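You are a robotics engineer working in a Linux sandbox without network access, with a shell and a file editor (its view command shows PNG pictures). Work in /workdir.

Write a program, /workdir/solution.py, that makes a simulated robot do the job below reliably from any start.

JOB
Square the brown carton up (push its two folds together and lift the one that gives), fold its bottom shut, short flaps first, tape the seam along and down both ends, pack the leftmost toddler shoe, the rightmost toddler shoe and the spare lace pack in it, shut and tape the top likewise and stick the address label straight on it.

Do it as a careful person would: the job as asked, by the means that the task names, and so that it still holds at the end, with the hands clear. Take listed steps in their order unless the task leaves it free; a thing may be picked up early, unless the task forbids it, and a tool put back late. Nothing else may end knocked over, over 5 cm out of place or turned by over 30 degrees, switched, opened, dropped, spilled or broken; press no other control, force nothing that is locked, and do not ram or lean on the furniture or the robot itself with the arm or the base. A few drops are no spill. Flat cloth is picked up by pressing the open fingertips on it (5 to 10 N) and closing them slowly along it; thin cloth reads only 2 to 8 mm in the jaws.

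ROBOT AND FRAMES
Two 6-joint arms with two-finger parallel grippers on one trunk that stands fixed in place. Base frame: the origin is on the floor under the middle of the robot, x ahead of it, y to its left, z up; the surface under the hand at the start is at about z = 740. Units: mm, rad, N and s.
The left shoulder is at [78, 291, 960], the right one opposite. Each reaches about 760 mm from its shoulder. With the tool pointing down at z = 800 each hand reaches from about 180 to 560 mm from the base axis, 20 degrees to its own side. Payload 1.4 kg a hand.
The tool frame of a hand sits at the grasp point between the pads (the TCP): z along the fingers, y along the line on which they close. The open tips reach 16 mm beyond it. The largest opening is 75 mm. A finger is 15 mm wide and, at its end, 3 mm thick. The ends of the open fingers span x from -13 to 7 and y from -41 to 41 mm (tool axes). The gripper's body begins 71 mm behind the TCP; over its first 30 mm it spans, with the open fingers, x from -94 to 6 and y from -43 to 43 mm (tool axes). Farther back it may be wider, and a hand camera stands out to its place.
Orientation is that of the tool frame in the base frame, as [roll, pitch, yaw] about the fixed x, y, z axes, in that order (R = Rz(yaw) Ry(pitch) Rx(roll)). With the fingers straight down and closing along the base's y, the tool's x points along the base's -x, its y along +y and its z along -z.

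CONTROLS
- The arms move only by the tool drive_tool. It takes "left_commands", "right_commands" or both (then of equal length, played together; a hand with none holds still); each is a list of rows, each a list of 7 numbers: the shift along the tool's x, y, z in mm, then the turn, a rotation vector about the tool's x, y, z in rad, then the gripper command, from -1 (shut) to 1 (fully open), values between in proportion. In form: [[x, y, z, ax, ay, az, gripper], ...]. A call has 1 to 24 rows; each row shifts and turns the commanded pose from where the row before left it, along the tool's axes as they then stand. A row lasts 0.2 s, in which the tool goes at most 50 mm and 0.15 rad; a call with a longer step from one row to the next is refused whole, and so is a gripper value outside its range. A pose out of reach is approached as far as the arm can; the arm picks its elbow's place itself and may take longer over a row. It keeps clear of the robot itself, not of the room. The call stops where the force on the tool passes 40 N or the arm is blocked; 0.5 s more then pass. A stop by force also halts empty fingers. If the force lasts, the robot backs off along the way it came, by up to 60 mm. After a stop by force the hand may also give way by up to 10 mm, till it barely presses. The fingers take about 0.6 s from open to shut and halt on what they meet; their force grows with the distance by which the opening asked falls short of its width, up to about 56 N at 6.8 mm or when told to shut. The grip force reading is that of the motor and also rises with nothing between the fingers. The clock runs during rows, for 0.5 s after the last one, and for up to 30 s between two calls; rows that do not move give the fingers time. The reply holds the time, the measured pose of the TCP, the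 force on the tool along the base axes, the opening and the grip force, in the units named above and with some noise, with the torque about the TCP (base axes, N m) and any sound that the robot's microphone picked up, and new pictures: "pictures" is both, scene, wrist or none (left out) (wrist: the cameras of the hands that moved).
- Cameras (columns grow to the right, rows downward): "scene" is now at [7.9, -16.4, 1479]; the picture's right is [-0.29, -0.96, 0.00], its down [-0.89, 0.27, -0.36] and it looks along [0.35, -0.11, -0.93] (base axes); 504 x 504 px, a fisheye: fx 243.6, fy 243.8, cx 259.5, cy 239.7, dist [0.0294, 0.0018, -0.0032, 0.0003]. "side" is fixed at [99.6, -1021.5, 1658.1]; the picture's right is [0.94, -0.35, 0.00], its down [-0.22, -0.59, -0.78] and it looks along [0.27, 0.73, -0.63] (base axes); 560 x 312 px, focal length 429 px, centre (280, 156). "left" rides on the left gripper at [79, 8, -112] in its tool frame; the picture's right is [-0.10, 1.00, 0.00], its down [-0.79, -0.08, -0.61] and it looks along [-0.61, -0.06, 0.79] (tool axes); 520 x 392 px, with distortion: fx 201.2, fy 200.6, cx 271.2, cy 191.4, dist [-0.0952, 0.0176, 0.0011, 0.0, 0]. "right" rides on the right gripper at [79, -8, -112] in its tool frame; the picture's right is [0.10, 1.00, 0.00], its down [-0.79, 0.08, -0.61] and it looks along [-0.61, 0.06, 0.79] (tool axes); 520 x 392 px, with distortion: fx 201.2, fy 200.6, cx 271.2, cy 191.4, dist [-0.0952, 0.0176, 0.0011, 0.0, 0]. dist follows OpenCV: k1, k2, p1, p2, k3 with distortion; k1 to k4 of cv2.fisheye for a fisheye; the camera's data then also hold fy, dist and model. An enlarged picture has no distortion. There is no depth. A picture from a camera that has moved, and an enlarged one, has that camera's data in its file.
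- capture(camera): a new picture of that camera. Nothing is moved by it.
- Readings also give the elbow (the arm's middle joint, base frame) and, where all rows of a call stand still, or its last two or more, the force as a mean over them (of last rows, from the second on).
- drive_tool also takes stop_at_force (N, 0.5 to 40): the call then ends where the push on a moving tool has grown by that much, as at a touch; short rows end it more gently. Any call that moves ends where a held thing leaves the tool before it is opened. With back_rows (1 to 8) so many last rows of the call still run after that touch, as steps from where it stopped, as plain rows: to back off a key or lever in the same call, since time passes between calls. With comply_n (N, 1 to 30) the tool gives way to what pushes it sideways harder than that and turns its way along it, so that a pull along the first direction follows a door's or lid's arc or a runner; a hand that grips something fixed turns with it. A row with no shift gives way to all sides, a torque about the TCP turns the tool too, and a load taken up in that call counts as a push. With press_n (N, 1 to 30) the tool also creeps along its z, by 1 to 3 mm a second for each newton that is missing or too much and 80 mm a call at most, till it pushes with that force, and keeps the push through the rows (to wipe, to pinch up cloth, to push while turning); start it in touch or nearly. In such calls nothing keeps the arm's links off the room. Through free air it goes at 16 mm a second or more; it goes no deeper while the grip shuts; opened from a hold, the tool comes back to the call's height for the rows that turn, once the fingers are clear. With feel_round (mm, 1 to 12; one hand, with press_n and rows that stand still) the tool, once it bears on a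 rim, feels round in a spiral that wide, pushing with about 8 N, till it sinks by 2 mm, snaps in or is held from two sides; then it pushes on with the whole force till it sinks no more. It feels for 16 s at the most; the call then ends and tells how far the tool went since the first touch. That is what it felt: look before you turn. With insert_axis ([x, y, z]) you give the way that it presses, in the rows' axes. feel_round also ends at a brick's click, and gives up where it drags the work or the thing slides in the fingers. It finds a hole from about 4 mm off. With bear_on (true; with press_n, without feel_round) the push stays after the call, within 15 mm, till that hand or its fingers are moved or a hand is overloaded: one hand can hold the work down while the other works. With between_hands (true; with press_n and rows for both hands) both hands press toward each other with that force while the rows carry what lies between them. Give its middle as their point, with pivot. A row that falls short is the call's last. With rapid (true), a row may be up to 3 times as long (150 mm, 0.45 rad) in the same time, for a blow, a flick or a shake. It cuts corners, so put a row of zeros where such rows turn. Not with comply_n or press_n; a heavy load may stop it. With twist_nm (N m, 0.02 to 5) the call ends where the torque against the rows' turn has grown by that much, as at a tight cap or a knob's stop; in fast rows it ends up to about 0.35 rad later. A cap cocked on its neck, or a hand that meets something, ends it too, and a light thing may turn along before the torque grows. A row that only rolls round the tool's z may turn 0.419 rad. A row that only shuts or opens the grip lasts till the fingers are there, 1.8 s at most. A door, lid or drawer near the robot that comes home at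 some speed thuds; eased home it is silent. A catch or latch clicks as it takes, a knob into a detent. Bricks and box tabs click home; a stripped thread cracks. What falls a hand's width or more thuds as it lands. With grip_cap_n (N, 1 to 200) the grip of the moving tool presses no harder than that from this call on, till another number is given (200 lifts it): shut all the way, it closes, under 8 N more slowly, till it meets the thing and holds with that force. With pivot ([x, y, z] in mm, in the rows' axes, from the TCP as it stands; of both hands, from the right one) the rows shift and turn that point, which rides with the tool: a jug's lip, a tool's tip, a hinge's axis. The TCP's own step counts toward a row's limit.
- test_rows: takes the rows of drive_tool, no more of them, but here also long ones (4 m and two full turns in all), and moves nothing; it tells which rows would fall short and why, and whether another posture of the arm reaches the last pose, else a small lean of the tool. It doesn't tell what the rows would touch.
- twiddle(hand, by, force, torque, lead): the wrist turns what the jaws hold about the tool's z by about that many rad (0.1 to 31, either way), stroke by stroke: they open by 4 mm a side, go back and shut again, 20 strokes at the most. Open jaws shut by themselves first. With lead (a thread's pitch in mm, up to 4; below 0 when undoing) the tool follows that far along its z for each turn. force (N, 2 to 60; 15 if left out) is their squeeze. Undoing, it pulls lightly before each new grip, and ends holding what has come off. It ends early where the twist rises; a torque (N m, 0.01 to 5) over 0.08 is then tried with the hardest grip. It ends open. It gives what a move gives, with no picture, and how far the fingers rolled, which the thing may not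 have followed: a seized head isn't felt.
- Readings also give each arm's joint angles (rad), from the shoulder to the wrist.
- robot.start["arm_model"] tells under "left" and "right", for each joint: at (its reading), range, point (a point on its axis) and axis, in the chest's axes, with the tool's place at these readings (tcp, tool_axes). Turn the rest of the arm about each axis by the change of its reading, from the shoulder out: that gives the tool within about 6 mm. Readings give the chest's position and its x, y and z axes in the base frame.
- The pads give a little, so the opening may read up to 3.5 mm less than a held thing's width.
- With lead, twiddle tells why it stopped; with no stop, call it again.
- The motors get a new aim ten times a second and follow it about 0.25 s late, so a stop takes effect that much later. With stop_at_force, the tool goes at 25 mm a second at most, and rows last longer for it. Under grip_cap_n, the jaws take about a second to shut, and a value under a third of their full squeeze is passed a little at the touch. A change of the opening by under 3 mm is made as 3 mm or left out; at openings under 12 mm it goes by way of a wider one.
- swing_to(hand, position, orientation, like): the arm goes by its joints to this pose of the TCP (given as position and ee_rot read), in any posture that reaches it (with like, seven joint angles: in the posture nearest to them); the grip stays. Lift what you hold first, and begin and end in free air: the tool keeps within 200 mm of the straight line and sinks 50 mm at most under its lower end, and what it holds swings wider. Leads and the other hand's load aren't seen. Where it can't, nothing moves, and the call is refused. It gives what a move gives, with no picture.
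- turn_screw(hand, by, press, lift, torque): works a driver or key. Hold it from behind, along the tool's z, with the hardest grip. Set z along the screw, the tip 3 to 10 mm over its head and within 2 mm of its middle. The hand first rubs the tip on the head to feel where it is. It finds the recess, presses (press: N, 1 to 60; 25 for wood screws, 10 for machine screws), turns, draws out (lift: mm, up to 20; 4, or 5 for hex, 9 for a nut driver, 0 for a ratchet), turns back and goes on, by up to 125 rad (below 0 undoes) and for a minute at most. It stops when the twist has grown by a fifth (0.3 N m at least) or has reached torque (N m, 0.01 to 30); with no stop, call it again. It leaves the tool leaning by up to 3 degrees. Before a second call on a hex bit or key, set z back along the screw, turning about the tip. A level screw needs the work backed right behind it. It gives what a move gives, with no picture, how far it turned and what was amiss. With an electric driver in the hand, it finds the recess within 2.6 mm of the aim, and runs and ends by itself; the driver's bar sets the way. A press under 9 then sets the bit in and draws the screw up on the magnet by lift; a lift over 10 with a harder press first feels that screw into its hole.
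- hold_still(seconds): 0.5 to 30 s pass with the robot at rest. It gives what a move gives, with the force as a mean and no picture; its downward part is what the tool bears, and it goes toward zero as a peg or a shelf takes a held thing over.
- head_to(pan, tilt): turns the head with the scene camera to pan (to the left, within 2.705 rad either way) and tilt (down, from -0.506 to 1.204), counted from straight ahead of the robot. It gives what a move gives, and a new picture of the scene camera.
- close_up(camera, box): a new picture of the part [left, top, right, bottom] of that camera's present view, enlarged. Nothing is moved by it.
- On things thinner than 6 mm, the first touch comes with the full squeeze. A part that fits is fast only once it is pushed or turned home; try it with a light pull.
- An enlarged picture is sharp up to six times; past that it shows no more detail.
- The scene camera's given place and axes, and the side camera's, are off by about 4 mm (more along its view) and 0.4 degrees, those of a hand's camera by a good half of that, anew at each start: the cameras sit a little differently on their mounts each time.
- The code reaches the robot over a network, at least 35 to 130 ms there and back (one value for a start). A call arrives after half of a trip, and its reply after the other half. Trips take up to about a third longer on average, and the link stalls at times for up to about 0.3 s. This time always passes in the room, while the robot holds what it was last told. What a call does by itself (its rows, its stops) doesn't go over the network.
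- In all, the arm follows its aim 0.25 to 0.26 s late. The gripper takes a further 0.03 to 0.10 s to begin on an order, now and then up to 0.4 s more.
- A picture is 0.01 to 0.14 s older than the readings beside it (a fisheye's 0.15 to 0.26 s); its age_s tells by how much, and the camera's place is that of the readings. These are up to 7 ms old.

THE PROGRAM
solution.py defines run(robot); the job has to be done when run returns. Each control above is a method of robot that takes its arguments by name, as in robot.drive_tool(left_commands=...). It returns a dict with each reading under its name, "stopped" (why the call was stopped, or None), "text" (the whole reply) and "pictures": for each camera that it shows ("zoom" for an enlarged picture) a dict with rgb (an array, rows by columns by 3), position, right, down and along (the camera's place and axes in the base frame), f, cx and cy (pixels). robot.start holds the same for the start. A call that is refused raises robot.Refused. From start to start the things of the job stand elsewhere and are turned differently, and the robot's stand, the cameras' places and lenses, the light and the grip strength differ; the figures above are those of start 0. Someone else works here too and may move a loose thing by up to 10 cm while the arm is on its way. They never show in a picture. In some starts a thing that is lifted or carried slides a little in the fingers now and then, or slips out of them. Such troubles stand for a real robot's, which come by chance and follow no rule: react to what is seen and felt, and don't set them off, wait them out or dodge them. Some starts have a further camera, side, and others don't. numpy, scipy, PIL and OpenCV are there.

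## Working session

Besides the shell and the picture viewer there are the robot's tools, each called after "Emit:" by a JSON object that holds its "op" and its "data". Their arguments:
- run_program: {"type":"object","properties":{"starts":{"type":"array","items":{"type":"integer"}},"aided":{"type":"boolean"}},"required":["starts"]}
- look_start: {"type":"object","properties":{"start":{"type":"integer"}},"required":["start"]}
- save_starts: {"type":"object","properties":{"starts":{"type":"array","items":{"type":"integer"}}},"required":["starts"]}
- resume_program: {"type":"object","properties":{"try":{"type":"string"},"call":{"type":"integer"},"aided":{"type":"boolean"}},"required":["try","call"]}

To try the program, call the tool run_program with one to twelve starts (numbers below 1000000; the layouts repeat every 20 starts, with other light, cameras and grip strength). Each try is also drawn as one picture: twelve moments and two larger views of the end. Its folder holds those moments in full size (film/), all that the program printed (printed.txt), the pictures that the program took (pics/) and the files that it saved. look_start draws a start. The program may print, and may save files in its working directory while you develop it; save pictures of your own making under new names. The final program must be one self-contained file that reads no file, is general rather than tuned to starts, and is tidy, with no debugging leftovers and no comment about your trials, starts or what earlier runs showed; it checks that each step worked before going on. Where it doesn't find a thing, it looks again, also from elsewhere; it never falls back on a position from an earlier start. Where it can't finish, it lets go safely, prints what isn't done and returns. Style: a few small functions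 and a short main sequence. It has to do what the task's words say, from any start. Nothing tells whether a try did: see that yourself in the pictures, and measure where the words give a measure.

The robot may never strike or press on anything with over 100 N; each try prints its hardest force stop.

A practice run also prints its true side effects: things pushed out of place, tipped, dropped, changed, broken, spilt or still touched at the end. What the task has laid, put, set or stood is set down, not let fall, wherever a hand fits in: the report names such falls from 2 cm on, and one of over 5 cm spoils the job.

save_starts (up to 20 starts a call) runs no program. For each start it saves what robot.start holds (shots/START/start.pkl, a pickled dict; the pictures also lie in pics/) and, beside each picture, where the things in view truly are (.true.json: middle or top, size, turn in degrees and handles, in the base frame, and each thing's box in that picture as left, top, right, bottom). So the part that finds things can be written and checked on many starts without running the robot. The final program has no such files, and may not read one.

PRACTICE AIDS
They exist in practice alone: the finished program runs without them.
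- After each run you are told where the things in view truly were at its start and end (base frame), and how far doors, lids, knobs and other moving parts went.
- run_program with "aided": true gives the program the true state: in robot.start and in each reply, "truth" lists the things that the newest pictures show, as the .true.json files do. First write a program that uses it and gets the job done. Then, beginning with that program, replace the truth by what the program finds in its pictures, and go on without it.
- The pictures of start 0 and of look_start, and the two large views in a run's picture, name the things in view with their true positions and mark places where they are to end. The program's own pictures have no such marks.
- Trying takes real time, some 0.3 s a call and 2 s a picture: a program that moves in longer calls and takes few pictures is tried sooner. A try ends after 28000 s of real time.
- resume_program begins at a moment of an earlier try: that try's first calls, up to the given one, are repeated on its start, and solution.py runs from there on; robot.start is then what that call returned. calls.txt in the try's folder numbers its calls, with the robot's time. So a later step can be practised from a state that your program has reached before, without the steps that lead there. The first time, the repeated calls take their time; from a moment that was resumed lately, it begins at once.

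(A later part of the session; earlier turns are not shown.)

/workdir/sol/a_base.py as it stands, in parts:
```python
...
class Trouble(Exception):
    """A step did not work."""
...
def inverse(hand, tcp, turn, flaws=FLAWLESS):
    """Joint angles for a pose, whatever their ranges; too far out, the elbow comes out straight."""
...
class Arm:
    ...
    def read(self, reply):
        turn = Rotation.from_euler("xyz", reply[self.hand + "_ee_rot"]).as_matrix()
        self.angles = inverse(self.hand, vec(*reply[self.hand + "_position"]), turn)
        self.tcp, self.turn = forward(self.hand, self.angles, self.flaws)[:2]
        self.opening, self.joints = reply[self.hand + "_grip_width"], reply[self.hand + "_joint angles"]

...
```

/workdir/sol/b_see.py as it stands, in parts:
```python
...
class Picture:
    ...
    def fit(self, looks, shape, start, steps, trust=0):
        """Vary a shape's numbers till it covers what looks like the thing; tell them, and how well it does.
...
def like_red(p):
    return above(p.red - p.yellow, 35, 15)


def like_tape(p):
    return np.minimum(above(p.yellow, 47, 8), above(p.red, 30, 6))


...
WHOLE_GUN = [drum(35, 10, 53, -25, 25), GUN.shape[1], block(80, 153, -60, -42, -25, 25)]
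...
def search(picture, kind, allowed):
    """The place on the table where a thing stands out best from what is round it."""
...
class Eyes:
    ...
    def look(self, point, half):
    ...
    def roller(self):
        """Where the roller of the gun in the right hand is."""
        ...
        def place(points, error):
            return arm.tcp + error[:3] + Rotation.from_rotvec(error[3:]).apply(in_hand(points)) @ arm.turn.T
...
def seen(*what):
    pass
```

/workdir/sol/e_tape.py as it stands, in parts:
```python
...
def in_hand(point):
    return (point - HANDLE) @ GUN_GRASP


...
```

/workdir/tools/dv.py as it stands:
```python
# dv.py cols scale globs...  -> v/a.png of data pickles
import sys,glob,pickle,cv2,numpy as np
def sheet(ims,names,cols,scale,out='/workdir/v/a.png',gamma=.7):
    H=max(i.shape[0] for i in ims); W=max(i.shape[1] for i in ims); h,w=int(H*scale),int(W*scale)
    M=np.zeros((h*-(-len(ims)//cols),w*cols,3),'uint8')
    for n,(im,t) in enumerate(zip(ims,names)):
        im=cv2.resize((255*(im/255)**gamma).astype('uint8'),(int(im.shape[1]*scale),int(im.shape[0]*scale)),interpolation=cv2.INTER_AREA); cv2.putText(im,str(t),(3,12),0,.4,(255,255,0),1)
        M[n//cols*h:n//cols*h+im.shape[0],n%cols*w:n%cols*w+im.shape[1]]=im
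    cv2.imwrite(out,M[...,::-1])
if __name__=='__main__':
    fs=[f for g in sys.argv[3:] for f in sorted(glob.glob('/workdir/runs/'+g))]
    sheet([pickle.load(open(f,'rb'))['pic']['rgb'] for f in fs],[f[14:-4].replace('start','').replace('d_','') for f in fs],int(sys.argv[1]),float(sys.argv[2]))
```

```bash
cd /workdir; cat sol/e_tape.py sol/f_pack.py sol/g_label.py sol/h_run.py; cat dev/full.py dev/stub.py dev/harness.py
```

```text
# ---------------------------------------------------------------- taping
# The gun's frame is at its middle as it lies on its side, with x from the handle to the roller.

ROLLER, HANDLE, GUN_WEIGHT = vec(141, -50, 0), vec(-50, -17.5, -4), (vec(25, 0, 0), 4.6)
GUN_GRASP = tool(slant(X, 5), X)
LANE = np.r_[grid(range(-116, 117, 3), [-6, 6], [TOP + 1]), grid([-124], [-6, 6], range(14, 42, 3))]


def in_hand(point):
    return (point - HANDLE) @ GUN_GRASP


def at_gun(gun, up, jaw=None):
    return {"right": gun.goal(HANDLE + (29 + up) * Z, GUN_GRASP, jaw, NIL, NIL)}


def come_over(arms, eyes, hand, kind, above):
    """Bring a hand over the place where a thing was last seen, and follow it up with the hand's camera."""
    places = eyes.places[kind.name]
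    arms.travel(above(places[0], 150))
    for _ in range(4):
        last = places[0]
        arms.settle(above(last, 0), within=4)
        found = locate(eyes.peek(hand, last.origin), kind, last.origin, 140, len(places))
        if not found:
            arms.move(above(last, 150))
            rest_hands(arms)
            look_for(arms, eyes, kind, len(places))
            break
        places[0] = min(found, key=last.apart)
        if last.apart(places[0]) < 45:
            return places[0]
    raise Trouble(f"the {kind.name} isn't where it was")


def take_gun(arms, eyes):
    gun = come_over(arms, eyes, "right", GUN, lambda gun, up: at_gun(gun, 70 + 0.7 * up, 60))
    arms.settle(at_gun(gun, 0), speed=10)
    if not 16 < arms.grip("right", 0) < 28:
        raise Trouble("the right hand missed the tape gun")
    arms.right.load = in_hand(GUN_WEIGHT[0]), GUN_WEIGHT[1]
    arms.move(at_gun(gun, 10), at_gun(gun, 170), speed=12)
    return gun


def put_gun_back(arms, gun):
    arms.travel(at_gun(gun, 230), 25)
    arms.settle(at_gun(gun, 30), speed=15)
    arms.move(at_gun(gun, 2), speed=6, trim=2)
    arms.right.load = NIL, 0
    arms.move(at_gun(gun, 0), speed=5, wait=1)
    arms.grip("right", 55)
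    arms.move(at_gun(gun, 50), at_gun(gun, 170), speed=20)


class Roller:
    """Guides the gun's roller in the carton's frame: by place along a face, by force into it."""

    def __init__(self, arms, box):
        self.arms, self.box, self.at = arms, box, in_hand(ROLLER)
        self.x, self.z, self.force = 0, 0, NIL

    def goal(self, x, z, pitch, push=NIL, y=0):
        nose = vec(cos(pitch), 0, -sin(pitch))
        return {"right": self.box.goal(vec(x, y, z), np.c_[nose, np.cross(-Y, nose), -Y] @ GUN_GRASP, 0, push, self.at)}

    def go(self, x, z, pitch, push_x=None, push_z=None, speed=6):
        """Where no push is given, the force that the last step lacked is added."""
        push = vec(self.force[0] if push_x is None else push_x, self.force[1], self.force[2] if push_z is None else push_z)
        self.arms.move(self.goal(x, z, pitch, push), speed=speed)
        self.force = push + self.arms.right.strain() @ self.box.turn
        self.x, y, self.z = self.box.local(self.arms.right.place(self.at))
        log("  %d %d %d > %d %d %d F" % (x, z, pitch, self.x, y, self.z), *self.force.round(1), self.arms.heard.split("\n")[0], truly(self))

    def correct(self, x, z):
        """Take the roller to be at (x, z), as felt from the carton's faces."""
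        self.at = self.at + self.box.turn @ vec(x - self.x, 0, z - self.z) @ self.arms.right.turn
        self.x, self.z = x, z

    def align(self, eyes):
        """See how far to the side the roller truly is."""
        arm, across = self.arms.right, self.box.turn[:, 1]
        off = (eyes.roller() - arm.place(self.at)) @ across
        self.at = self.at + off * across @ arm.turn


def side_hold(box, up, press=0, pull=0):
    """The left fingertip on the back flap, out of the gun's way."""
    return {"left": box.goal(vec(-75, 64, TOP + 3 + up), aslant(36, -46, -170), 0, -press * Z - pull * X)}


def tape_first_end(roller):
    """Press the tape on the right end wall, roll up it and over the edge."""
    roller.go(168, -12, 92, 0, 0, speed=15)
    roller.go(146, -12, 92, -1.5)
    for push in (-3, -5.5):
        roller.go(roller.x, -12, 92, push)
    wall = roller.x
    for z in (4, 20, 32):
        roller.go(wall, z, 92, -5.5)
    for z in range(38, 100, 5):
        roller.go(wall, z, 92, -2.2)
        if roller.x < wall - 12:
            break
    else:
        raise Trouble("the roller doesn't come over the carton's edge")
    over = roller.z + 4
    for inside in (21, 30):
        roller.go(wall - inside, over, 92, 0, 0)
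        roller.go(wall - inside, over - 4, 92, None, -1.5)
        roller.go(wall - inside, roller.z - 3, 92, None, -7)
        if roller.x < wall - 12:
            break
        roller.go(wall + 4, over + 6, 92, 0, 0)
    roller.go(wall - 40, roller.z, 92, None, -7)
    roller.correct(roller.x + 135 - wall, 65)


def roll_to(roller, x, press=8):
    roller.go(x, roller.z, np.interp(x, [-110, -20, 60, 100], [22, 60, 88, 92]), None, -press)


def tape_far_end(roller, eyes):
    """Roll on till the roller drops over the edge, then down the left end wall, and tip the blade into the tape."""
    top = roller.z
    for x in range(-104, -180, -7):
        roll_to(roller, x, 5.5)
        if roller.z < top - 10:
            break
    roller.go(roller.x - 10, top - 28, 18, 0, 0)
    roller.go(roller.x - 3, top - 36, 18)
    roller.go(roller.x, top - 36, 18, 2)
    for down in (36, 50, 64, 78):
        roller.go(roller.x, top - down, 18, 5.5)
        if roller.force[2] < -9:
            raise Trouble("the gun catches on the carton's edge")
    for pitch in range(30, 62, 5):
        roller.go(roller.x, top - down, pitch, 5, -2)
        if "snap" in roller.arms.heard:
            break
    roller.go(roller.x - 25, top - down, 30, 0, 0, speed=10)
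    roller.go(roller.x - 10, top + 25, 35, 0, 0, speed=15)


def tape_seam(arms, eyes, box):
    roller = Roller(arms, box)
    arms.travel(roller.goal(175, 110, 92), 25)
    roller.go(172, 20, 92, 0, 0, speed=15)
    roller.align(eyes)
    tape_first_end(roller)
    for x in (80, 60):
        roll_to(roller, x)
    arms.move(straddle(box, 35), speed=10)
    arms.move(side_hold(box, 35))
    arms.settle(side_hold(box, 10))
    arms.move(side_hold(box, 0), side_hold(box, 0, 9), side_hold(box, 0, 17, 1.5), speed=6, trim=3)
    for x in range(45, -91, -15):
        roll_to(roller, x)
    tape_far_end(roller, eyes)
    arms.travel(roller.goal(100, 110, 88), 25)
    spy("box")
    arms.move(side_hold(box, 0), side_hold(box, 60), speed=15)
    spy("box")


def tape(arms, eyes):
    rest_hands(arms)
    if eyes.carton(AJAR).apart(station(eyes, 0)) > 25:
        let_go_of_end(arms, steer(arms, eyes, Y, 47), Y, 47)
    box = eyes.carton()
    gun = take_gun(arms, eyes)
    hold_shut(arms, box)
    spy("left")
    spy("box")
    tape_seam(arms, eyes, box)
    put_gun_back(arms, gun)
    spy("box")
    rest_hands(arms)
    eyes.carton(SHUT)
    eyes.tape_on(LANE)


# ---------------------------------------------------------------- packing

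Grasp = namedtuple("Grasp", "top height squeeze tilts")
GRASPS = {SHOE.name: Grasp(63, 30, 25, (28, 36, 44)), PACK.name: Grasp(28, 21, 10, (40, 44, 25, 10))}
FLOOR = -46.5


def at_thing(thing, kind, tilt, up=0, jaw=None):
    return {"left": thing.goal(Z * (GRASPS[kind.name].height + up), aslant(tilt, 0, 180), jaw, NIL, NIL)}


def take(arms, eyes, kind, tilt):
    """Lift the leftmost thing of a kind."""
    thing = come_over(arms, eyes, "left", kind, lambda thing, up: at_thing(thing.moved(-tilt, 0, 0), kind, tilt, 72 + up, 75))
    arms.move(at_thing(thing, kind, tilt), speed=10, trim=2)
    print("   tilt", tilt, "miss", arms.left.miss())
    if arms.grip("left", 0, GRASPS[kind.name].squeeze) < 25:
        raise Trouble(f"the left hand missed the {kind.name}")
    print("   width", arms.left.opening)
    arms.left.load = NIL, 0.8
    arms.move(at_thing(thing, kind, tilt, 70), speed=15)
    arms.shift(25, left=145 * Z + 70 * unit((SHOULDER["left"] - thing.origin) * [1, 1, 0]))


def pack(arms, eyes, kind, x, y, up=0):
    """Lower a thing through the middle of the opening, then aside and against the right wall."""
    box = eyes.carton()
    places = eyes.places[kind.name][0], box.moved(x, y, FLOOR + up), box.moved(x, 0, FLOOR + 150)
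    tilt = min(GRASPS[kind.name].tilts, key=lambda t: max(3, *[lean("left", at_thing(p, kind, t)["left"]) for p in places]))
    take(arms, eyes, kind, tilt)

    def at(x, y, up):
        return at_thing(box.moved(x, y, FLOOR), kind, tilt, up)
    arms.travel(at(25, 0, 205), 30)
    arms.settle(at(25, 0, 200))
    spy("left")
    arms.move(at(25, 0, 165), at(x, 0, 150), at(x, 0, 74), at(x + 6, y, 72), speed=10, trim=2)
    print("   in", arms.left.miss())
    arms.move(at(x + 6, y, up - 3), speed=8, wait=1, trim=2)
    print("   down", arms.left.miss())
    arms.left.load = NIL, 0
    arms.grip("left", arms.left.opening + 14)
    eyes.places[kind.name].pop(0)
    arms.move(at(x, y, 60), at(x, 0, 85), at(x, 0, 200), speed=15)
    rest_hands(arms)
    spy("packed")


# ---------------------------------------------------------------- the label
# The label's frame is at its middle, with x from its free end toward the feeder.

Hold = namedtuple("Hold", "hand skew pitch")
HOLDS = [Hold(hand, skew, pitch) for hand, skews in (("left", (0, -15, 15, 30)), ("right", (15, 30, 45)))
         for pitch in (15, 24, 34) for skew in skews]


def at_label(label, hold, x, up, jaw=None, push=0):
    turn = spin(Y, hold.pitch) @ tool(heading(hold.skew), heading(hold.skew - 90))
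    return {hold.hand: label.goal(vec(x, 0, up), turn, jaw, push * X, vec(-3, 0, 16))}


def label_hold(box, label):
    """The first way to take the label that is within reach and clear of the carton."""
    def fault(hold):
        goals = [at_label(label, hold, x, 0)[hold.hand] for x in (-25, -90)]
        worst = max(lean(hold.hand, goal) for goal in goals)
        for goal in goals:
            corners = goal.point + (np.r_[HAND_CORNERS, [-WRIST_TO_TCP]] - goal.at) @ goal.turn.T
            worst += max(0, 45 - (abs(box.local(corners)) - [124, 89, TOP]).max(1).min()) / 2
        return max(worst, 4)
    return min(HOLDS, key=fault)


def take_label(arms, eyes, box):
    """Feel for the feeder with the lower finger, pinch the label's free end and draw it off."""
    label = look_for(arms, eyes, LABEL).moved(0, 0, 78)
    hold = label_hold(box, label)
    print("  ", hold)
    arms.travel(at_label(label, hold, -110, 120, 46))
    arms.settle(at_label(label, hold, -85, 0))
    spy(hold.hand)
    arms.move(at_label(label, hold, -45, 0), speed=8, trim=3)
    arms.move(at_label(label, hold, -20, 0, push=0.5), speed=5, wait=1, trim=1e-3)
    x = label.local(arms[hold.hand].place(vec(-3, 0, 16)))[0] - 2 - 23 * sin(hold.pitch)
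    print("   touch", arms[hold.hand].miss() @ label.turn)
    spy(hold.hand)
    arms.settle(at_label(label, hold, x, 0), speed=5)
    arms.grip(hold.hand, 0)
    arms.move(*[at_label(label, hold, x - back, up) for back, up in ((15, 5), (40, 14), (90, 45), (110, 130))], speed=8)
    return hold


def presser(top, hand, x, up, press=0):
    """A fingertip on top of the carton."""
    y, turn = (0, aslant(-12, 18, -120)) if hand == "right" else (56, aslant(42, -52, 140))
    return {hand: top.goal(vec(x, y, 3 + up), turn, 0, -press * Z)}


def stick_label(arms, eyes):
    """Let the hanging end touch down, lay the rest after it, and hold it down while the finger comes off."""
    box = eyes.carton(SHUT)
    hold = take_label(arms, eyes, box)._replace(pitch=38)
    top, other = box.moved(0, -25, TOP), "right" if hold.hand == "left" else "left"
    arms.travel(at_label(top, hold, 0, 135), 20)
    arms.settle(at_label(top, hold, 0, 105), speed=10)
    spy(hold.hand)
    spy("label")
    arms.move(*[at_label(top, hold, x, up) for x, up in ((0, 70), (-10, 50), (-18, 30), (-24, 14))], speed=6)
    spy("label")
    arms.travel(presser(top, other, 45, 110))
    arms.settle(presser(top, other, 38, 30))
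    arms.move(presser(top, other, 38, 0), presser(top, other, 38, 0, 8), speed=6)
    arms.move(at_label(top, hold, -26, 20, 14), speed=4, wait=2)
    arms.move(at_label(top, hold, -45, 20), at_label(top, hold, -90, 28), speed=5)
    spy("label")
    arms.move(at_label(top.moved(0, 50 * SIDE[hold.hand], 0), hold, -100, 70))
    arms.move(presser(top, other, 38, 0), presser(top, other, 38, 25), speed=8)
    rest_hands(arms)
    spy("label")


def smooth_label(arms, eyes):
    found = eyes.find(STUCK, eyes.box.origin, 90)
    if not found:
        raise Trouble("the label isn't on the carton")
    arms.travel(presser(found[0], "right", 40, 2 * TOP + 60))
    for y in (0, -22, 22):
        strip = found[0].moved(0, y, 2 * TOP)
        arms.move(*[presser(strip, "right", *step) for step in ((38, 20), (38, 0, 4), (-42, 0, 4), (-42, 20))], speed=10)
    rest_hands(arms)
    spy("label")


# ---------------------------------------------------------------- the job

STEPS = [
    ("find the things", look_round),
    ("calibrate the left arm", calibrate, "left"),
    ("calibrate the right arm", calibrate, "right"),
    ("square the carton up", square_up),
    ("stand it bottom up", stand_up),
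    ("fold the left bottom flap", fold_left_flap),
    ("fold the right bottom flap", fold_right_flap),
    ("fold the back bottom flap", roll_flap, Y),
    ("fold the front bottom flap", roll_flap, -Y),
    ("tape the bottom", tape),
    ("turn the carton on its end", turn_on_end),
    ("turn it on its bottom", turn_on_bottom),
    ("pack the leftmost shoe", pack, SHOE, 45, 36),
    ("pack the rightmost shoe", pack, SHOE, 45, -36),
    ("pack the lace pack", pack, PACK, 72, 0, 42),
    ("fold the left top flap", fold_left_flap),
    ("fold the right top flap", fold_right_flap),
    ("fold the long top flaps", fold_long_flaps),
    ("tape the top", tape),
    ("stick the label on", stick_label),
    ("smooth the label down", smooth_label),
]
from harness import *
import time
NAMES={'shoe':('toddler shoe',90),'lace pack':('spare lace pack',0),'label':('address label',90),'tape gun':('red tape gun',0)}
def true_box(truth,z):
    T={t['name']:t for t in truth or []}; C={}; A=[]; B=[]
    g=lambda n:T.get('brown carton'+n)
    ax=[vec(*g(' %s wall'%n)['axis']) for n in('right','back','left') if g(' %s wall'%n)]
    ax=unit(np.mean(ax,0)) if ax else -X if z==ON_SIDE else Z*np.sign(z-830)
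    for n,L,k,h in(('front',A,1,51),('right',B,1,46.6),('back',A,-1,51),('left',B,-1,46.6)):
        w=g('' if n=='front' else ' %s wall'%n)
        for e,sg in(('bottom',1),('top',-1)):
            f=g(' %s %s flap'%(n,e))
            if f: L.append(-k*sg*vec(*f['axis'])); C[n]=vec(*f['pivot'])-sg*h*ax
        if w:
            C[n]=vec(*w['centre'])
            if 'pivot' in w and not L: L.append(k*unit(C[n]-w['pivot']))
    if not C or not(A or B): return None
    a=unit(C['right']-C['left']) if 'left' in C and 'right' in C else unit(np.mean(A,0)) if A else np.cross(np.mean(B,0),ax)
    b=unit(C['back']-C['front']) if 'back' in C and 'front' in C else unit(np.mean(B,0)) if B else np.cross(ax,a)
    c=np.mean([C[n]-o for n,o in(('right',121*a),('left',-121*a),('back',86*b),('front',-86*b)) if n in C],0)
    now={''.join(w[0] for w in n.split()[2:4]):t['now'] for n,t in sorted(T.items()) if 'now' in t and 'flap' in n}
    return dict(c=c,a=a,b=b,ax=ax,now=now)
def box_text(t): return '(%.0f,%.0f,%.0f,%.0f) th%.0f '%(*t['c'],wrap(bearing(t['a'])+60,180)-60,np.degrees(np.arccos(t['a']@t['b'])))+' '.join('%s%.0f'%kv for kv in t['now'].items() if abs(kv[1])>3.5)
class Dev2(Dev):
    def __init__(s,robot):
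        s.tap=Tap(robot); s.arms=Arms(s.tap); s.v={}; S.seen=s.seen; S.spy=s.spy; s.said=None
        if robot.start['time']==0: s.eyes=Eyes(s.arms); return
        s.eyes=Eyes.__new__(Eyes); s.eyes.arms=s.arms
        for f in sorted(glob.glob('/workdir/runs/*/ck_*.pkl'),key=os.path.getmtime)[::-1]:
            with open(f,'rb') as h:
                d=key(robot.start)-pickle.load(h)
                if -3<d[0]<9 and abs(d[1:]).max()<4:
                    s.tap.n,s.arms.left,s.arms.right,e,s.v=pickle.load(h); s.eyes.__dict__.update(e); print('resumed',f[14:]); return
        raise SystemExit('no checkpoint')
    def keep(s,tag,**more):
        r=s.tap.pic
        pickle.dump(dict(pic=next(iter(r['pictures'].values())),truth=r.get('truth'),arms={h:(s.arms[h].tcp,s.arms[h].turn,s.arms[h].opening) for h in SIDE},**more),open('d_%03d_%s.pkl'%(s.tap.n,tag.replace(' ','')),'wb'))
    def seen(s,name,p,F,score,match):
        T=s.tap.pic.get('truth') or []; q='' if score>.7 and match>(.8 if name=='carton' else .65) else ' q%.2f/%.2f'%(score,match); cam=next(iter(s.tap.pic['pictures']))[0]
        if name=='carton':
            t=true_box(T,F.origin[2]); s.keep('box',**(t or {}))
            if not t: print('   box?',show(F),F.flaps.round(),q); return
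            e=-F.local(t['c'])[:2]; da=wrap(F.deg-bearing(t['a']),180); txt=box_text(t)+(' ERR %s %.0f'%(e.round(),da) if abs(e).max()>6 or abs(da)>2 else '')+q
            if txt!=s.said: print('   box',txt)
            s.said=txt
        elif name=='roller':
            g=[t for t in T if t['name']=='red tape gun']; A=s.arms.right; G=A.turn@GUN_GRASP.T; r=F
            if g:
                c,h=vec(*g[0]['centre']),vec(*g[0]['handles'][0]); u=unit(h-c); v=unit(np.cross(G[:,2],u)); u0=unit(vec(-93.3,-17.4,0)); r=c+u*(ROLLER@u0)+v*(ROLLER@np.cross(Z,u0))
            s.keep('roller',p=r); print('   roller off %.0f err %.0f m%.2f'%((F-A.place(in_hand(ROLLER)))@G[:,2],(F-r)@G[:,2],match))
        else:
            s.keep(name,F=(*F.origin,F.deg)); n,o=NAMES.get(name,(None,0)); L=[t for t in T if t['name']==n]
            if not L: q and print('  ',cam,name,show(F),q); return
            t=min(L,key=lambda t:np.hypot(*F.local(vec(*t['centre']))[:2])); e=vec(*-F.local(vec(*t['centre']))[:2],wrap(F.deg-t['yaw']-o,180))
            if cam!='z' or q or abs(e).max()>10: print('  ',cam,name,'err',e.round(),q)
    def spy(s,tag):
        if tag in('left','right'): s.tap.capture(camera=tag); s.keep(tag); return
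        s.eyes.look(s.eyes.box.origin+30*Z,75); T=s.tap.pic.get('truth'); t=true_box(T,s.eyes.box.origin[2]); s.keep('spy',**(t or {}))
        if not t: return
        if tag=='packed':
            F=Frame(*t['c'],wrap(bearing(t['a'])+60,180)-60); print('    in box',[(*F.local(vec(*x['centre'])).round().astype(int).tolist(),x['tilt']) for x in T if x['name'] in('toddler shoe','spare lace pack')])
        elif tag=='turn': print('    > c',t['c'].round(),'phi %.0f'%np.degrees(np.arctan2(-t['a'][2],t['a']@heading(-50))),'b %.0f'%(57*t['b'][2]))
        elif tag=='label':
            F=Frame(*t['c'],wrap(bearing(t['a'])+60,180)-60); print('    label',[(*F.local(vec(*x['centre'])).round().astype(int).tolist(),round(wrap(x['yaw']+90-F.deg,180)),x['tilt'],x['foot_top_z']) for x in T if x['name']=='address label'])
        else: print('    >',box_text(t))
def go(robot,until=99,tries=1):
    d=go1(robot,until,tries); d.eyes.box and d.spy('end'); return d
def go1(robot,until=99,tries=1):
    d=Dev2(robot)
    for i in range(d.v.get('next',0),min(len(STEPS),until+1)):
        try: STEPS[i][1](d.arms,d.eyes,*STEPS[i][2:]) if tries==1 else attempt(d.arms,d.eyes,*STEPS[i][1:])
        except Trouble as t: print('TROUBLE',t); return d
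        d.v['next']=i+1; d.mark('%d%s'%(i,STEPS[i][1].__name__))
    return d
import sys; sys.path.insert(0,'/workdir/dev')
from full import *
def run(robot): go(robot)
"dev only: loads sol/*.py into one namespace, adds checkpoints and truth eyes"
import sys,glob,pickle,json,os,types
sys.path.insert(0,'/workdir/dev'); sys.path.insert(0,'/workdir/tools')
import numpy as np
np.set_printoptions(precision=1,suppress=True,linewidth=200)
S=types.ModuleType('S'); sys.modules['S']=S
for f in sorted(glob.glob('/workdir/sol/*.py')): exec(compile(open(f).read(),f,'exec'),S.__dict__)
from S import *
import cv2
LAY=pickle.load(open('/workdir/looks/layouts.pkl','rb'))
def things(k):
    L=LAY[k]; fl=Frame(*L['flat'][0][:2],740,L['flat'][0][2]); R=[('shoe',s,(54,143,63)) for s in L['shoes']]+[('pack',L['pack'][0],(75,45,28))]
    R+=[('gun',L['gun'][0] if L['gun'] else (*fl.at(vec(365,177,0))[:2],fl.deg+180),(307,125,58))]
    l=L['label'][0]; R+=[('feeder',(*(vec(*l[:2],0)+27*heading(l[2]+90))[:2],l[2]),(120,118,75))]
    lf=[o for o in L['other'] if 'leaflet' in o[0]]
    if lf: R+=[('leaflet',lf[0][1],(420,193,265))]
    elif k in(0,2,4,5,7,8,11,17): R+=[('leaflet',(*fl.at(vec(0,429,0))[:2],fl.deg),(420,193,265))]
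    return R
class Tap:
    "counts calls, keeps checkpoints"
    def __init__(s,robot): s.r=robot; s.start=robot.start; s.Refused=robot.Refused; s.n=0; s.last=robot.start; s.truth=robot.start.get('truth')
    def __getattr__(s,name):
        def f(**k):
            r=getattr(s.r,name)(**k); s.n+=1
            if 'left_position' in r: s.last=r
            if 'truth' in r: s.truth=r['truth']
            if r.get('pictures'): s.pic=r
            if name=='drive_tool':
                x=[l for l in r['text'].split('\n') if l and not l.startswith(('time','left_','right_','chest','head pan','left joints','right joints'))]
                if x and x[0].replace(', rip','')!='heard: rip': print('   !',s.n,' '.join(x)[:150])
            return r
        return f
def slack(hand, goal):
    q = inverse(hand, goal.point - goal.turn @ goal.at, goal.turn)
    return min((q - LOW).min(), (HIGH - q).min())
def key(r): return np.r_[r['time'],r['left_position'],r['right_position']]
class Dev:
    def __init__(s,robot,Eyes=None):
        s.tap=Tap(robot); s.arms=Arms(s.tap); s.eyes=(Eyes or TruthEyes)(s.arms); s.v={}
        if robot.start['time']>0:
            for f in sorted(glob.glob('/workdir/runs/*/ck_*.pkl'),key=os.path.getmtime)[::-1]:
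                with open(f,'rb') as h:
                    k=pickle.load(h); d=key(robot.start)-k
                    if -.1<d[0]<9 and abs(d[1:]).max()<3:
                        s.tap.n,s.arms.left,s.arms.right,e,s.v=pickle.load(h); s.eyes.__dict__.update(e); print('resumed',f[9:]); break
            else: raise SystemExit('no checkpoint')
    def mark(s,name):
        with open(f'ck_{name}.pkl','wb') as h:
            pickle.dump(key(s.tap.last),h); pickle.dump((s.tap.n,s.arms.left,s.arms.right,{k:v for k,v in s.eyes.__dict__.items() if k not in('arms','r')},s.v),h)
        print('== %s: call %d t%d'%(name,s.tap.n,s.tap.last['time']))
    def show(s,tag=''):
        print('  ',tag,*['| %s miss%s w%.0f'%(h[0],s.arms[h].miss().round().astype(int),s.arms[h].opening) for h in SIDE])
    def zoom(s,cam,P,half):
        from cam import Cam
        try: c=Cam(s.tap.capture(camera=cam)['pictures'][cam])
        except s.tap.Refused: cam='scene'; c=Cam(s.tap.capture(camera=cam)['pictures'][cam])
        u,v=c.project(np.array(P,float)); H,W=c.rgb.shape[:2]; a=half;b=half*H/W
        u=np.clip(u,a,W-a);v=np.clip(v,b,H-b)
        return s.tap.close_up(camera=cam,box=[int(x) for x in(u-a,v-b,u+a,v+b)])
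def show(F): return '(%.0f,%.0f,%.0f,%.0f)'%(*F.origin,F.deg)
class TruthEyes:
    def __init__(s,arms): s.arms=arms; s.k=None
    def layout(s,k):
        s.k=k; m=np.ones((300,400),'uint8')
        for n,p,sz in things(k):
            P=Frame(*p[:2],0,p[2]).at(np.array([(i*sz[0]/2,j*sz[1]/2,0) for i,j in((1,1),(1,-1),(-1,-1),(-1,1))]))
            if n=='gun': P=Frame(*p[:2],0,p[2]).at(np.c_[[(-153,-30),(-153,-5),(-20,-5),(-10,45),(35,63),(80,45),(95,0),(135,-20),(153,-45),(150,-62),(90,-62),(-20,-32)],np.zeros(12)])
            cv2.fillPoly(m,[((P[:,1::-1]+[1000,200])/4).round().astype('int32')],0)
        s.map=4*(cv2.distanceTransform(m,cv2.DIST_L2,5)-cv2.distanceTransform(1-m,cv2.DIST_L2,5))
    def room(s,P): i=((P[...,:2]+[200,1000])/4).round().astype(int); return s.map[i[...,0],i[...,1]].min(-1)
    def zoom(s,P,half):
        u,v=np.clip(s.head.pixels(P),half,504-half)
        return s.arms.robot.close_up(camera='scene',box=[int(x) for x in(u-half,v-half,u+half,v+half)])
    def keep(s,tag,r,**more):
        pickle.dump(dict(pic=next(iter(r['pictures'].values())),truth=r['truth'],arms={h:(s.arms[h].tcp,s.arms[h].turn,s.arms[h].opening) for h in SIDE},**more),open('d_%03d_%s.pkl'%(s.arms.robot.n,tag),'wb'))
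    def truth(s,P=None,half=90):
        s.r=s.zoom(P,half) if P is not None else s.arms.robot.capture(camera='scene')
        s.T=s.r['truth']; return {t['name']:t for t in s.T}
    def survey(s):
        s.head=Picture(s.arms.call('head_to',pan=-.3,tilt=1.1)['pictures']['scene']); f=s.flat()
        s.layout(int(np.argmin([f.apart(Frame(*L['flat'][0][:2],740,L['flat'][0][2])) for L in LAY])))
        for P in((520,180),(520,-200),(300,-520)): s.keep('survey',s.zoom(vec(*P,740),100))
    def flat(s):
        T=s.truth(); T.update(s.truth(vec(350,-180,740),110)); w,k=[(T['brown carton %s wall'%n],k) for n,k in(('right',-120),('left',120),('back',-85)) if 'brown carton %s wall'%n in T][0]
        a=np.cross(Z,w['axis']); a*=-np.sign(a[1]); f=Frame(*(vec(*w['centre'])+k*a)[:2],740,bearing(a)); print('   flat',show(f)); s.keep('flat',s.r,frame=(*f.origin,f.deg)); return f
    def carton(s,guess=None):
        T=s.truth(guess.origin if guess else vec(330,-220,828),90); C={}; A=[]; B=[]
        g=lambda n:T.get('brown carton'+n)
        ax=[vec(*g(' %s wall'%n)['axis']) for n in('right','back','left') if g(' %s wall'%n)]
        ax=unit(np.mean(ax,0)) if ax else -X if guess is None else Z*np.sign(guess.origin[2]-830)
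        for n,L,k,h in(('front',A,1,51),('right',B,1,46.6),('back',A,-1,51),('left',B,-1,46.6)):
            w=g('' if n=='front' else ' %s wall'%n)
            for e,sg in(('bottom',1),('top',-1)):
                f=g(' %s %s flap'%(n,e))
                if f: L.append(-k*sg*vec(*f['axis'])); C[n]=vec(*f['pivot'])-sg*h*ax
            if w:
                C[n]=vec(*w['centre'])
                if 'pivot' in w and not L: L.append(k*unit(C[n]-w['pivot']))
        if not C: print('   box hidden'); return guess
        a=unit(C['right']-C['left']) if 'left' in C and 'right' in C else unit(np.mean(A,0)) if A else np.cross(ax,np.mean(B,0))
        b=unit(C['back']-C['front']) if 'back' in C and 'front' in C else unit(np.mean(B,0)) if B else np.cross(a,ax)
        c=np.mean([C[n]-o for n,o in(('right',120*a),('left',-120*a),('back',85*b),('front',-85*b)) if n in C],0); F=Frame(*c,wrap(bearing(a)+55,180)-55)
        s.now={''.join(w[0] for w in n.split()[2:]):t['now'] for n,t in sorted(T.items()) if 'now' in t and 'carton' in n}
        s.keep('box',s.r,c=c,a=a,b=b,ax=ax)
        print('   box',show(F),'th%.0f'%np.degrees(np.arccos(a@b)),' '.join('%s%.0f'%(k[:2],v) for k,v in s.now.items() if abs(v)>2.5 and k[1]!='w')); return F
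    def roller(s):
        g=s.truth(s.arms.right.place(in_hand(vec(60,-10,20))),60).get('red tape gun'); c,h=vec(*g['centre']),vec(*g['handles'][0]); G=s.arms.right.turn@GUN_GRASP.T; u=unit(h-c); v=unit(np.cross(G[:,2],u)); u0=unit(vec(-93.3,-17.4,0))
        p=c+u*(ROLLER@u0)+v*(ROLLER@np.cross(Z,u0)); s.keep('roller',s.r,p=p)
        return p
def truly(r):
    T={t['name']:t for t in r.arms.robot.capture(camera='scene').get('truth',[])}; g=T.get('red tape gun')
    if not g: return ''
    c,h=vec(*g['centre']),vec(*g['handles'][0]); A=r.arms.right; G=A.turn@GUN_GRASP.T; u=unit(h-c); v=unit(np.cross(G[:,2],u)); u0=unit(vec(-93.3,-17.4,0)); p=c+u*(ROLLER@u0)+v*(ROLLER@np.cross(Z,u0))
    e=np.degrees(np.cross(G@u0,u))@G
    return '| true %d %d %d dh %d %d %d rot %.1f %.1f'%(*r.box.local(p).round(),*((h-A.place(in_hand(vec(-93.3,-17.4,0))))@G).round(),e[1],e[2])
S.truly=lambda r:''
```

```bash
cd /workdir; cat tools/t_roller.py; cat tools/e; cat tools/t_carton.py; ls runs | tail -14; ls runs/091_*/ | head -80
```

```text
import sys; sys.path[:0]=['/workdir/dev','/workdir/tools']
from t_carton import *
ims=[];N=[]; fits={}
_f=Picture.fit
def fit(s,looks,shape,*a,**k):
    r=_f(s,looks,shape,*a,**k); fits['s']=shape(*r[0]); fits['e']=r[0]; fits['ev']=s.judge(looks); return r
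Picture.fit=fit
for run in sorted(glob.glob('/workdir/runs/'+sys.argv[1])):
    fs=sorted(glob.glob(run+'/d_*roller*'))
    if not fs: continue
    A=FA(run); e=Eyes(A); o=[]
    for f in fs:
        d=pickle.load(open(f,'rb')); A.set(d); r=e.roller(); G=A.right.turn@GUN_GRASP.T; p=last['p']; n=A.right.place(in_hand(ROLLER))
        o+=['off %3.0f err %3.0f'%((d['p']-n)@G[:,2],(r-d['p'])@G[:,2])]
        im=d['pic']['rgb'].copy()
        if len(sys.argv)>2: im[...,2]=np.where(fits['ev']>0,160,im[...,2])
        im=draw(im,p,fits['s']); cv2.line(im,*[p.pixels(d['p']+k*G[:,2]).astype(int).tolist() for k in(-25,25)],(255,255,255)); u,v=p.pixels(A.right.place(in_hand(vec(40,-20,0)))).astype(int)
        ims.append(np.pad(im,((200,200),(200,200),(0,0)))[v+50:v+350,u+70:u+330]); N.append(run[14:17]+run[-2:]+o[-1])
    print(run[14:],' | '.join(o))
sheet(ims[:15],N,5,1)
#!/bin/bash
cd /workdir; (echo "from ed import *"; cat) > /tmp/e.py; PYTHONPATH=tools:$PYTHONPATH python3 /tmp/e.py && python3 tools/lint.py
import sys,time; sys.path[:0]=['/workdir/dev','/workdir/tools']
from harness import *
from dv import sheet
from PIL import Image
def loadpic(f):
    p=json.load(open(f[:-4]+'.json')); p['rgb']=np.array(Image.open(f).convert('RGB')); return p
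class FA:
    def __init__(s,run):
        s.left,s.right=[types.SimpleNamespace(hand=h) for h in SIDE]; s.set(pickle.load(open(sorted(glob.glob(run+'/d_*'))[0],'rb')))
        s.pic=loadpic([f for f in sorted(glob.glob(run+'/pics/*_scene.png')) if '/000' not in f][0])
    def set(s,d):
        s.pic=d['pic']
        for a in(s.left,s.right): a.tcp,a.turn,_=d['arms'][a.hand]; a.place=lambda at=TIP,a=a:a.tcp+a.turn@at
    def __getitem__(s,h): return getattr(s,h)
    def call(s,n,**k): return dict(pictures={c:s.pic for c in('scene','zoom','left','right')})
def draw(rgb,p,shape):
    im=rgb.copy()
    for part in shape: cv2.polylines(im,[cv2.convexHull(p.pixels(part).round().astype('int32'))],True,(0,255,0))
    return im
last={}
S.seen=lambda n,p,F,s,m:last.update(p=p,F=F,s=s,m=m)
if __name__=='__main__':
  ims=[];N=[]
  for run in sorted(glob.glob('/workdir/runs/'+sys.argv[1])):
    fs=sorted(glob.glob(run+'/d_*box*'))
    if not fs: continue
    A=FA(run); e=Eyes(A); print(run[14:],e.error*[1,1,1,57,57,57])
    for f in fs:
        d=pickle.load(open(f,'rb')); A.set(d); z=min((ON_SIDE,ON_FLAPS,ON_BOTTOM),key=lambda z:abs(z-d['c'][2])); T=Frame(*d['c'][:2],z,wrap(bearing(d['a'])+55,180)-55)
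        now={t['name']:t.get('now') for t in d['truth']}; fl=[now.get('brown carton %s bottom flap'%n) for n in('left','right','back','front')]
        g=T.moved(40,-30,0); g=Frame(*g.origin,g.deg+8); t0=time.time(); e.carton(g,[0 if x is None else 45*round(x/45) for x in fl]); F=last['F']
        print(f[-11:-8],T.local(F.origin)[:2],'%.1f'%(F.deg-T.deg),'sh %.0f/%.0f'%(F.shear,np.degrees(np.arcsin(d['a']@d['b']))),F.flaps.round(),fl,'%.2f %.1fs'%(last['m'],time.time()-t0))
        ims.append(draw(d['pic']['rgb'],last['p'],F.at(carton_shape(z,F.shear,F.flaps)))); N.append(f[-11:-8])
  sheet(ims[:12],N,4,.6)
088_start3
088_start43
089_start21
089_start26
089_start3
089_start30
090_start3
091_start21
091_start22
091_start23
091_start30
092_start1
092_start2
092_start8
runs/091_start21/:
calls.txt
ck_0look_round.pkl
ck_10turn_on_end.pkl
ck_1calibrate.pkl
ck_2calibrate.pkl
ck_3square_up.pkl
ck_4stand_up.pkl
ck_5fold_left_flap.pkl
ck_6fold_right_flap.pkl
ck_7roll_flap.pkl
ck_8roll_flap.pkl
ck_9tape.pkl
d_004_shoe.pkl
d_005_lacepack.pkl
d_006_label.pkl
d_007_tapegun.pkl
d_009_flatcarton.pkl
d_021_flatcarton.pkl
d_022_flatcarton.pkl
d_036_flatcarton.pkl
d_037_flatcarton.pkl
d_047_flatcarton.pkl
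d_055_flatcarton.pkl
d_075_box.pkl
d_076_box.pkl
d_090_box.pkl
d_091_box.pkl
d_098_box.pkl
d_105_box.pkl
d_119_spy.pkl
d_123_box.pkl
d_137_spy.pkl
d_148_spy.pkl
d_151_box.pkl
d_157_box.pkl
d_159_box.pkl
d_161_box.pkl
d_165_spy.pkl
d_169_spy.pkl
d_171_box.pkl
d_177_box.pkl
d_179_box.pkl
d_183_spy.pkl
d_187_spy.pkl
d_189_box.pkl
d_190_box.pkl
d_193_tapegun.pkl
d_208_left.pkl
d_209_spy.pkl
d_213_roller.pkl
d_271_spy.pkl
d_273_spy.pkl
d_282_spy.pkl
d_284_box.pkl
d_286_box.pkl
d_292_spy.pkl
d_295_spy.pkl
d_297_spy.pkl
d_301_box.pkl
d_303_box.pkl
d_310_spy.pkl
d_314_spy.pkl
d_318_box.pkl
d_320_spy.pkl
film
film.png
log.txt
pics
printed.txt
solution.py

runs/091_start22/:
calls.txt
ck_0look_round.pkl
ck_1calibrate.pkl
ck_2calibrate.pkl
d_004_shoe.pkl
d_005_lacepack.pkl
d_006_label.pkl
```

```bash
cd /workdir; grep -h "roller" runs/09*/printed.txt runs/08*/printed.txt; grep -h "tape gun err" runs/09*/printed.txt; tail -30 runs/091_start21/printed.txt
```

```text
   roller off -5 err 9 m0.56
   roller off 4 err 9 m0.65
   roller off 6 err 11 m0.62
   roller off -5 err 2 m0.65
   roller off -6 err 0 m0.66
   roller off 11 err 11 m0.75
   roller off 12 err 5 m0.67
   roller off 16 err 7 m0.64
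   roller off 12 err 2 m0.66
   roller off 8 err 0 m0.68
   roller off 10 err -10 m0.69
   roller off 1 err 4 m0.67
   roller off 8 err 9 m0.66
   roller off 3 err 1 m0.71
   roller off 20 err 1 m0.69
   roller off 6 err 7 m0.65
   roller off 12 err 2 m0.67
   roller off 9 err 10 m0.66
   r tape gun err [-3. -2. -1.] 
   r tape gun err [-17.  -0.   1.] 
   z tape gun err [4. 3. 2.]  q0.74/0.00
   z tape gun err [6. 5. 2.]  q0.74/0.00
   r tape gun err [-28. -24.  -0.] 
   r tape gun err [-4.  1. -1.] 
   r tape gun err [-9. -7. -1.] 
   box (432,-188,876,-48) th90 lb94 rb91
   box (430,-192,876,-48) th89 bb44 lb94 rb91 q1.00/0.79
   box (430,-187,876,-50) th89 bb44 lb94 rb91 q1.00/0.80
    > (448,-178,890,-49) th88 bb44 fb80 lb95 rb91
    > (440,-177,876,-49) th88 bb44 fb45 lb94 rb91
== 8roll_flap: call 187 t368
   box (440,-177,876,-49) th88 fb45 rb91
   r tape gun err [-17.  -0.   1.] 
    > (442,-176,876,-49) th88 bb90 fb90 lb94 rb91
   roller off -5 err 9 m0.56
   ! 267 heard: snap
    > (442,-176,876,-49) th88 bb90 fb90 lb94 rb91
    > (442,-176,876,-49) th88 bb90 fb90 lb94 rb91
    > (442,-176,876,-49) th88 bb90 fb90 lb94 rb91
   box (441,-176,876,-49) th88 fb90 rb91
   tape 1.0
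== 9tape: call 285 t539
    > c [ 440. -176.  877.] phi 0 b 0
    > c [ 416. -154.  916.] phi 87 b -2
    > c [ 452. -198.  865.] phi 92 b 0
   box (453,-201,864,-146) th88 fb90 lb92 ERR [-2.  1.] -85
   tape 0.0
== 10turn_on_end: call 302 t570
   box (453,-201,864,-146) th88 fb90 lb92 ERR [-1. -0.] -86
    > c [ 455. -198.  864.] phi 90 b 0
    > c [ 386. -122.  792.] phi -180 b -0
   box (386,-122,792,-50) th88 
   tape 0.0
TROUBLE the carton hasn't turned
    > (386,-122,792,-50) th88 
```

```bash
cd /workdir; python3 - <<'E'
s=open('tools/t_carton.py').read()
s=s.replace("a.place=lambda at=TIP,a=a:a.tcp+a.turn@at","a.place=lambda at=TIP,a=a:a.tcp+a.turn@at; a.flaws=FLAWLESS; a.angles=inverse(a.hand,a.tcp,a.turn)")
open('tools/t_carton.py','w').write(s)
E
tools/e <<'E'
fn(B,'roller','''    def roller(self):
        """Where the roller of the gun in the right hand is."""
        arm = self.arms.right
        picture = self.look(arm.place(in_hand(NIL)), 80)
        picture.hidden &= picture.warm < 12
        parts, ways = [arm.tcp + in_hand(part) @ arm.turn.T for part in WHOLE_GUN], np.array([arm.turn @ GUN_GRASP[2], Z])
        shift, match = picture.fit(lambda p: np.maximum(like_red(p), like_tape(p)), lambda *by: [p + by @ ways for p in parts],
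                                   np.zeros(2), vec(6, 6), trust=20)
        seen("roller", picture, arm.place(in_hand(ROLLER)) + shift @ ways, 1, match)
        if match < 0.45:
            raise Trouble("the tape gun isn't in the hand as it should be")
        return arm.place(in_hand(ROLLER)) + shift @ ways
''')
E
grep -n "def roller" -A16 sol/b_see.py; python3 tools/t_roller.py '091*' 1
```

```text
331:    def roller(self):
332-        """Where the roller of the gun in the right hand is."""
333-        arm = self.arms.right
334-
335-        def place(points, error):
336-            return arm.tcp + error[:3] + Rotation.from_rotvec(error[3:]).apply(in_hand(points)) @ arm.turn.T
337-        picture = self.look(arm.place(in_hand(NIL)), 80)
338-        picture.hidden &= picture.warm < 12
339-        error, match = picture.fit(lambda p: np.maximum(like_red(p), like_tape(p)), lambda *e: [place(p, e) for p in WHOLE_GUN],
340-                                   np.zeros(6), vec(5, 5, 5, 0.08, 0.08, 0.08), trust=100)
341-        seen("roller", picture, place(ROLLER, error), 1, match)
342-        if match < 0.45:
343-            raise Trouble("the tape gun isn't in the hand as it should be")
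344-        return place(ROLLER, error)
345-
346-    def tape_on(self, points):
347-        """The part of these points of the carton that has tape on it."""
091_start21 off -14 err   8
091_start23 off  -5 err   8
091_start30 off  -5 err  22Traceback (most recent call last):
  File "/tmp/e.py", line 2, in <module>
    fn(B,'roller','''    def roller(self):
    ~~^^^^^^^^^^^^^^^^^^^^^^^^^^^^^^^^^^^^
            """Where the roller of the gun in the right hand is."""
            ^^^^^^^^^^^^^^^^^^^^^^^^^^^^^^^^^^^^^^^^^^^^^^^^^^^^^^^
    ...<9 lines>...
            return arm.place(in_hand(ROLLER)) + shift @ ways
            ^^^^^^^^^^^^^^^^^^^^^^^^^^^^^^^^^^^^^^^^^^^^^^^^
    ''')
    ^^^^
  File "/workdir/tools/ed.py", line 7, in fn
    i=m.start(); j=re.compile(r'\n\n\n|\Z').search(s,i).start()
      ^^^^^^^
AttributeError: 'NoneType' object has no attribute 'start'
```

```bash
cd /workdir; cat tools/ed.py; cat >> tools/ed.py <<'E'
def meth(f,name,new):
    s=open(f).read(); m=re.search(r'^    def %s\('%name,s,re.M); i=m.start(); j=re.compile(r'\n\n    def |\n\n\n|\Z').search(s,i).start()
    open(f,'w').write(s[:i]+new.rstrip('\n')+s[j:] if new else s[:i-2]+s[j:])
E
tools/e <<'E'
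meth(B,'roller','''    def roller(self):
        """Where the roller of the gun in the right hand is."""
        arm = self.arms.right
        picture = self.look(arm.place(in_hand(NIL)), 80)
        picture.hidden &= picture.warm < 12
        parts, ways = [arm.tcp + in_hand(part) @ arm.turn.T for part in WHOLE_GUN], np.array([arm.turn @ GUN_GRASP[2], Z])
        shift, match = picture.fit(lambda p: np.maximum(like_red(p), like_tape(p)), lambda *by: [p + by @ ways for p in parts],
                                   np.zeros(2), vec(6, 6), trust=20)
        seen("roller", picture, arm.place(in_hand(ROLLER)) + shift @ ways, 1, match)
        if match < 0.45:
            raise Trouble("the tape gun isn't in the hand as it should be")
        return arm.place(in_hand(ROLLER)) + shift @ ways
''')
E
python3 tools/t_roller.py '091*' 1
```

```text
def sub(f,a,b):
    f='/workdir/'+f; s=open(f).read(); assert s.count(a)>=1,(f,a); open(f,'w').write(s.replace(a,b))
def fn(f,name,new):
    "replace a top-level def"
    import re
    f='/workdir/'+f; s=open(f).read(); m=re.search(r'^def %s\(.*?(?=^\S|\Z)'%name,s[:],re.S|re.M)
    i=m.start(); j=re.compile(r'\n\n\n|\Z').search(s,i).start()
    open(f,'w').write(s[:i]+new.strip('\n')+s[j:] if new else s[:i]+s[j+3:])
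A,B,C,D,T,P,G,H=['sol/'+x+'.py' for x in 'a_base b_see c_flat d_box e_tape f_pack g_label h_run'.split()]
091_start21 off -14 err   8
091_start23 off  -5 err   8
091_start30 off  -5 err  22Traceback (most recent call last):
  File "/tmp/e.py", line 2, in <module>
    meth(B,'roller','''    def roller(self):
    ~~~~^^^^^^^^^^^^^^^^^^^^^^^^^^^^^^^^^^^^
            """Where the roller of the gun in the right hand is."""
            ^^^^^^^^^^^^^^^^^^^^^^^^^^^^^^^^^^^^^^^^^^^^^^^^^^^^^^^
    ...<9 lines>...
            return arm.place(in_hand(ROLLER)) + shift @ ways
            ^^^^^^^^^^^^^^^^^^^^^^^^^^^^^^^^^^^^^^^^^^^^^^^^
    ''')
    ^^^^
  File "/workdir/tools/ed.py", line 11, in meth
    s=open(f).read(); m=re.search(r'^    def %s\('%name,s,re.M); i=m.start(); j=re.compile(r'\n\n    def |\n\n\n|\Z').search(s,i).start()
                        ^^
NameError: name 're' is not defined. Did you forget to import 're'?
```

View /workdir/v/a.png

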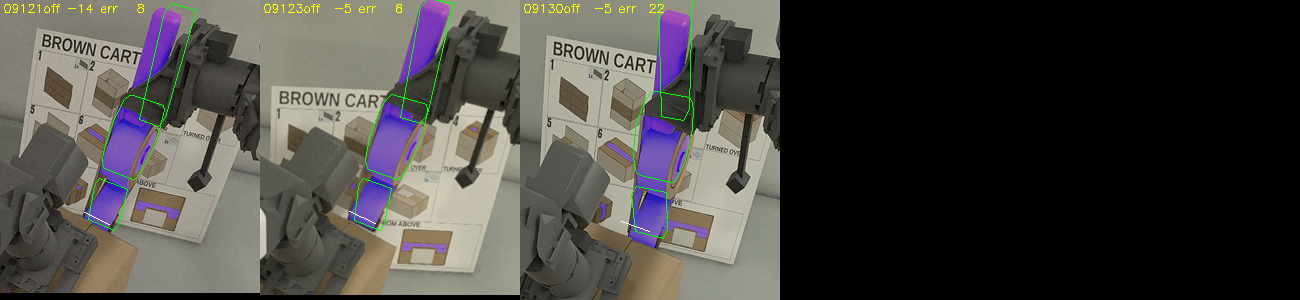

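```bash
cd /workdir; sed -i '1i import re' tools/ed.py; sed -i "s|    s=open(f).read(); m=re.search(r'^    def|    f='/workdir/'+f; s=open(f).read(); m=re.search(r'^    def|" tools/ed.py
tools/e <<'E'
meth(B,'roller','''    def roller(self):
        """Where the roller of the gun in the right hand is."""
        arm = self.arms.right
        picture = self.look(arm.place(in_hand(NIL)), 80)
        picture.hidden &= picture.warm < 12
        parts, ways = [arm.tcp + in_hand(part) @ arm.turn.T for part in WHOLE_GUN], np.array([arm.turn @ GUN_GRASP[2], Z])
        shift, match = picture.fit(lambda p: np.maximum(like_red(p), like_tape(p)), lambda *by: [p + by @ ways for p in parts],
                                   np.zeros(2), vec(6, 6), trust=20)
        seen("roller", picture, arm.place(in_hand(ROLLER)) + shift @ ways, 1, match)
        if match < 0.45:
            raise Trouble("the tape gun isn't in the hand as it should be")
        return arm.place(in_hand(ROLLER)) + shift @ ways
''')
E
python3 tools/t_roller.py '091*'; cp v/a.png v/b.png; python3 tools/dv.py 3 0.8 '091_start21/d_284*' '091_start23/d_28[0-9]_box*' '091_start30/d_28[0-9]_box*'; python3 -c "
from PIL import Image
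a=Image.open('v/a.png');b=Image.open('v/b.png').crop((0,0,780,300)).resize((1300,500));c=Image.new('RGB',(1300,a.size[1]+500));c.paste(b,(0,0));c.paste(a,(0,500));c.save('v/a.png')"
```

```text
lint done
091_start21 off -14 err  -3
091_start23 off  -5 err  -6
091_start30 off  -5 err  11
```

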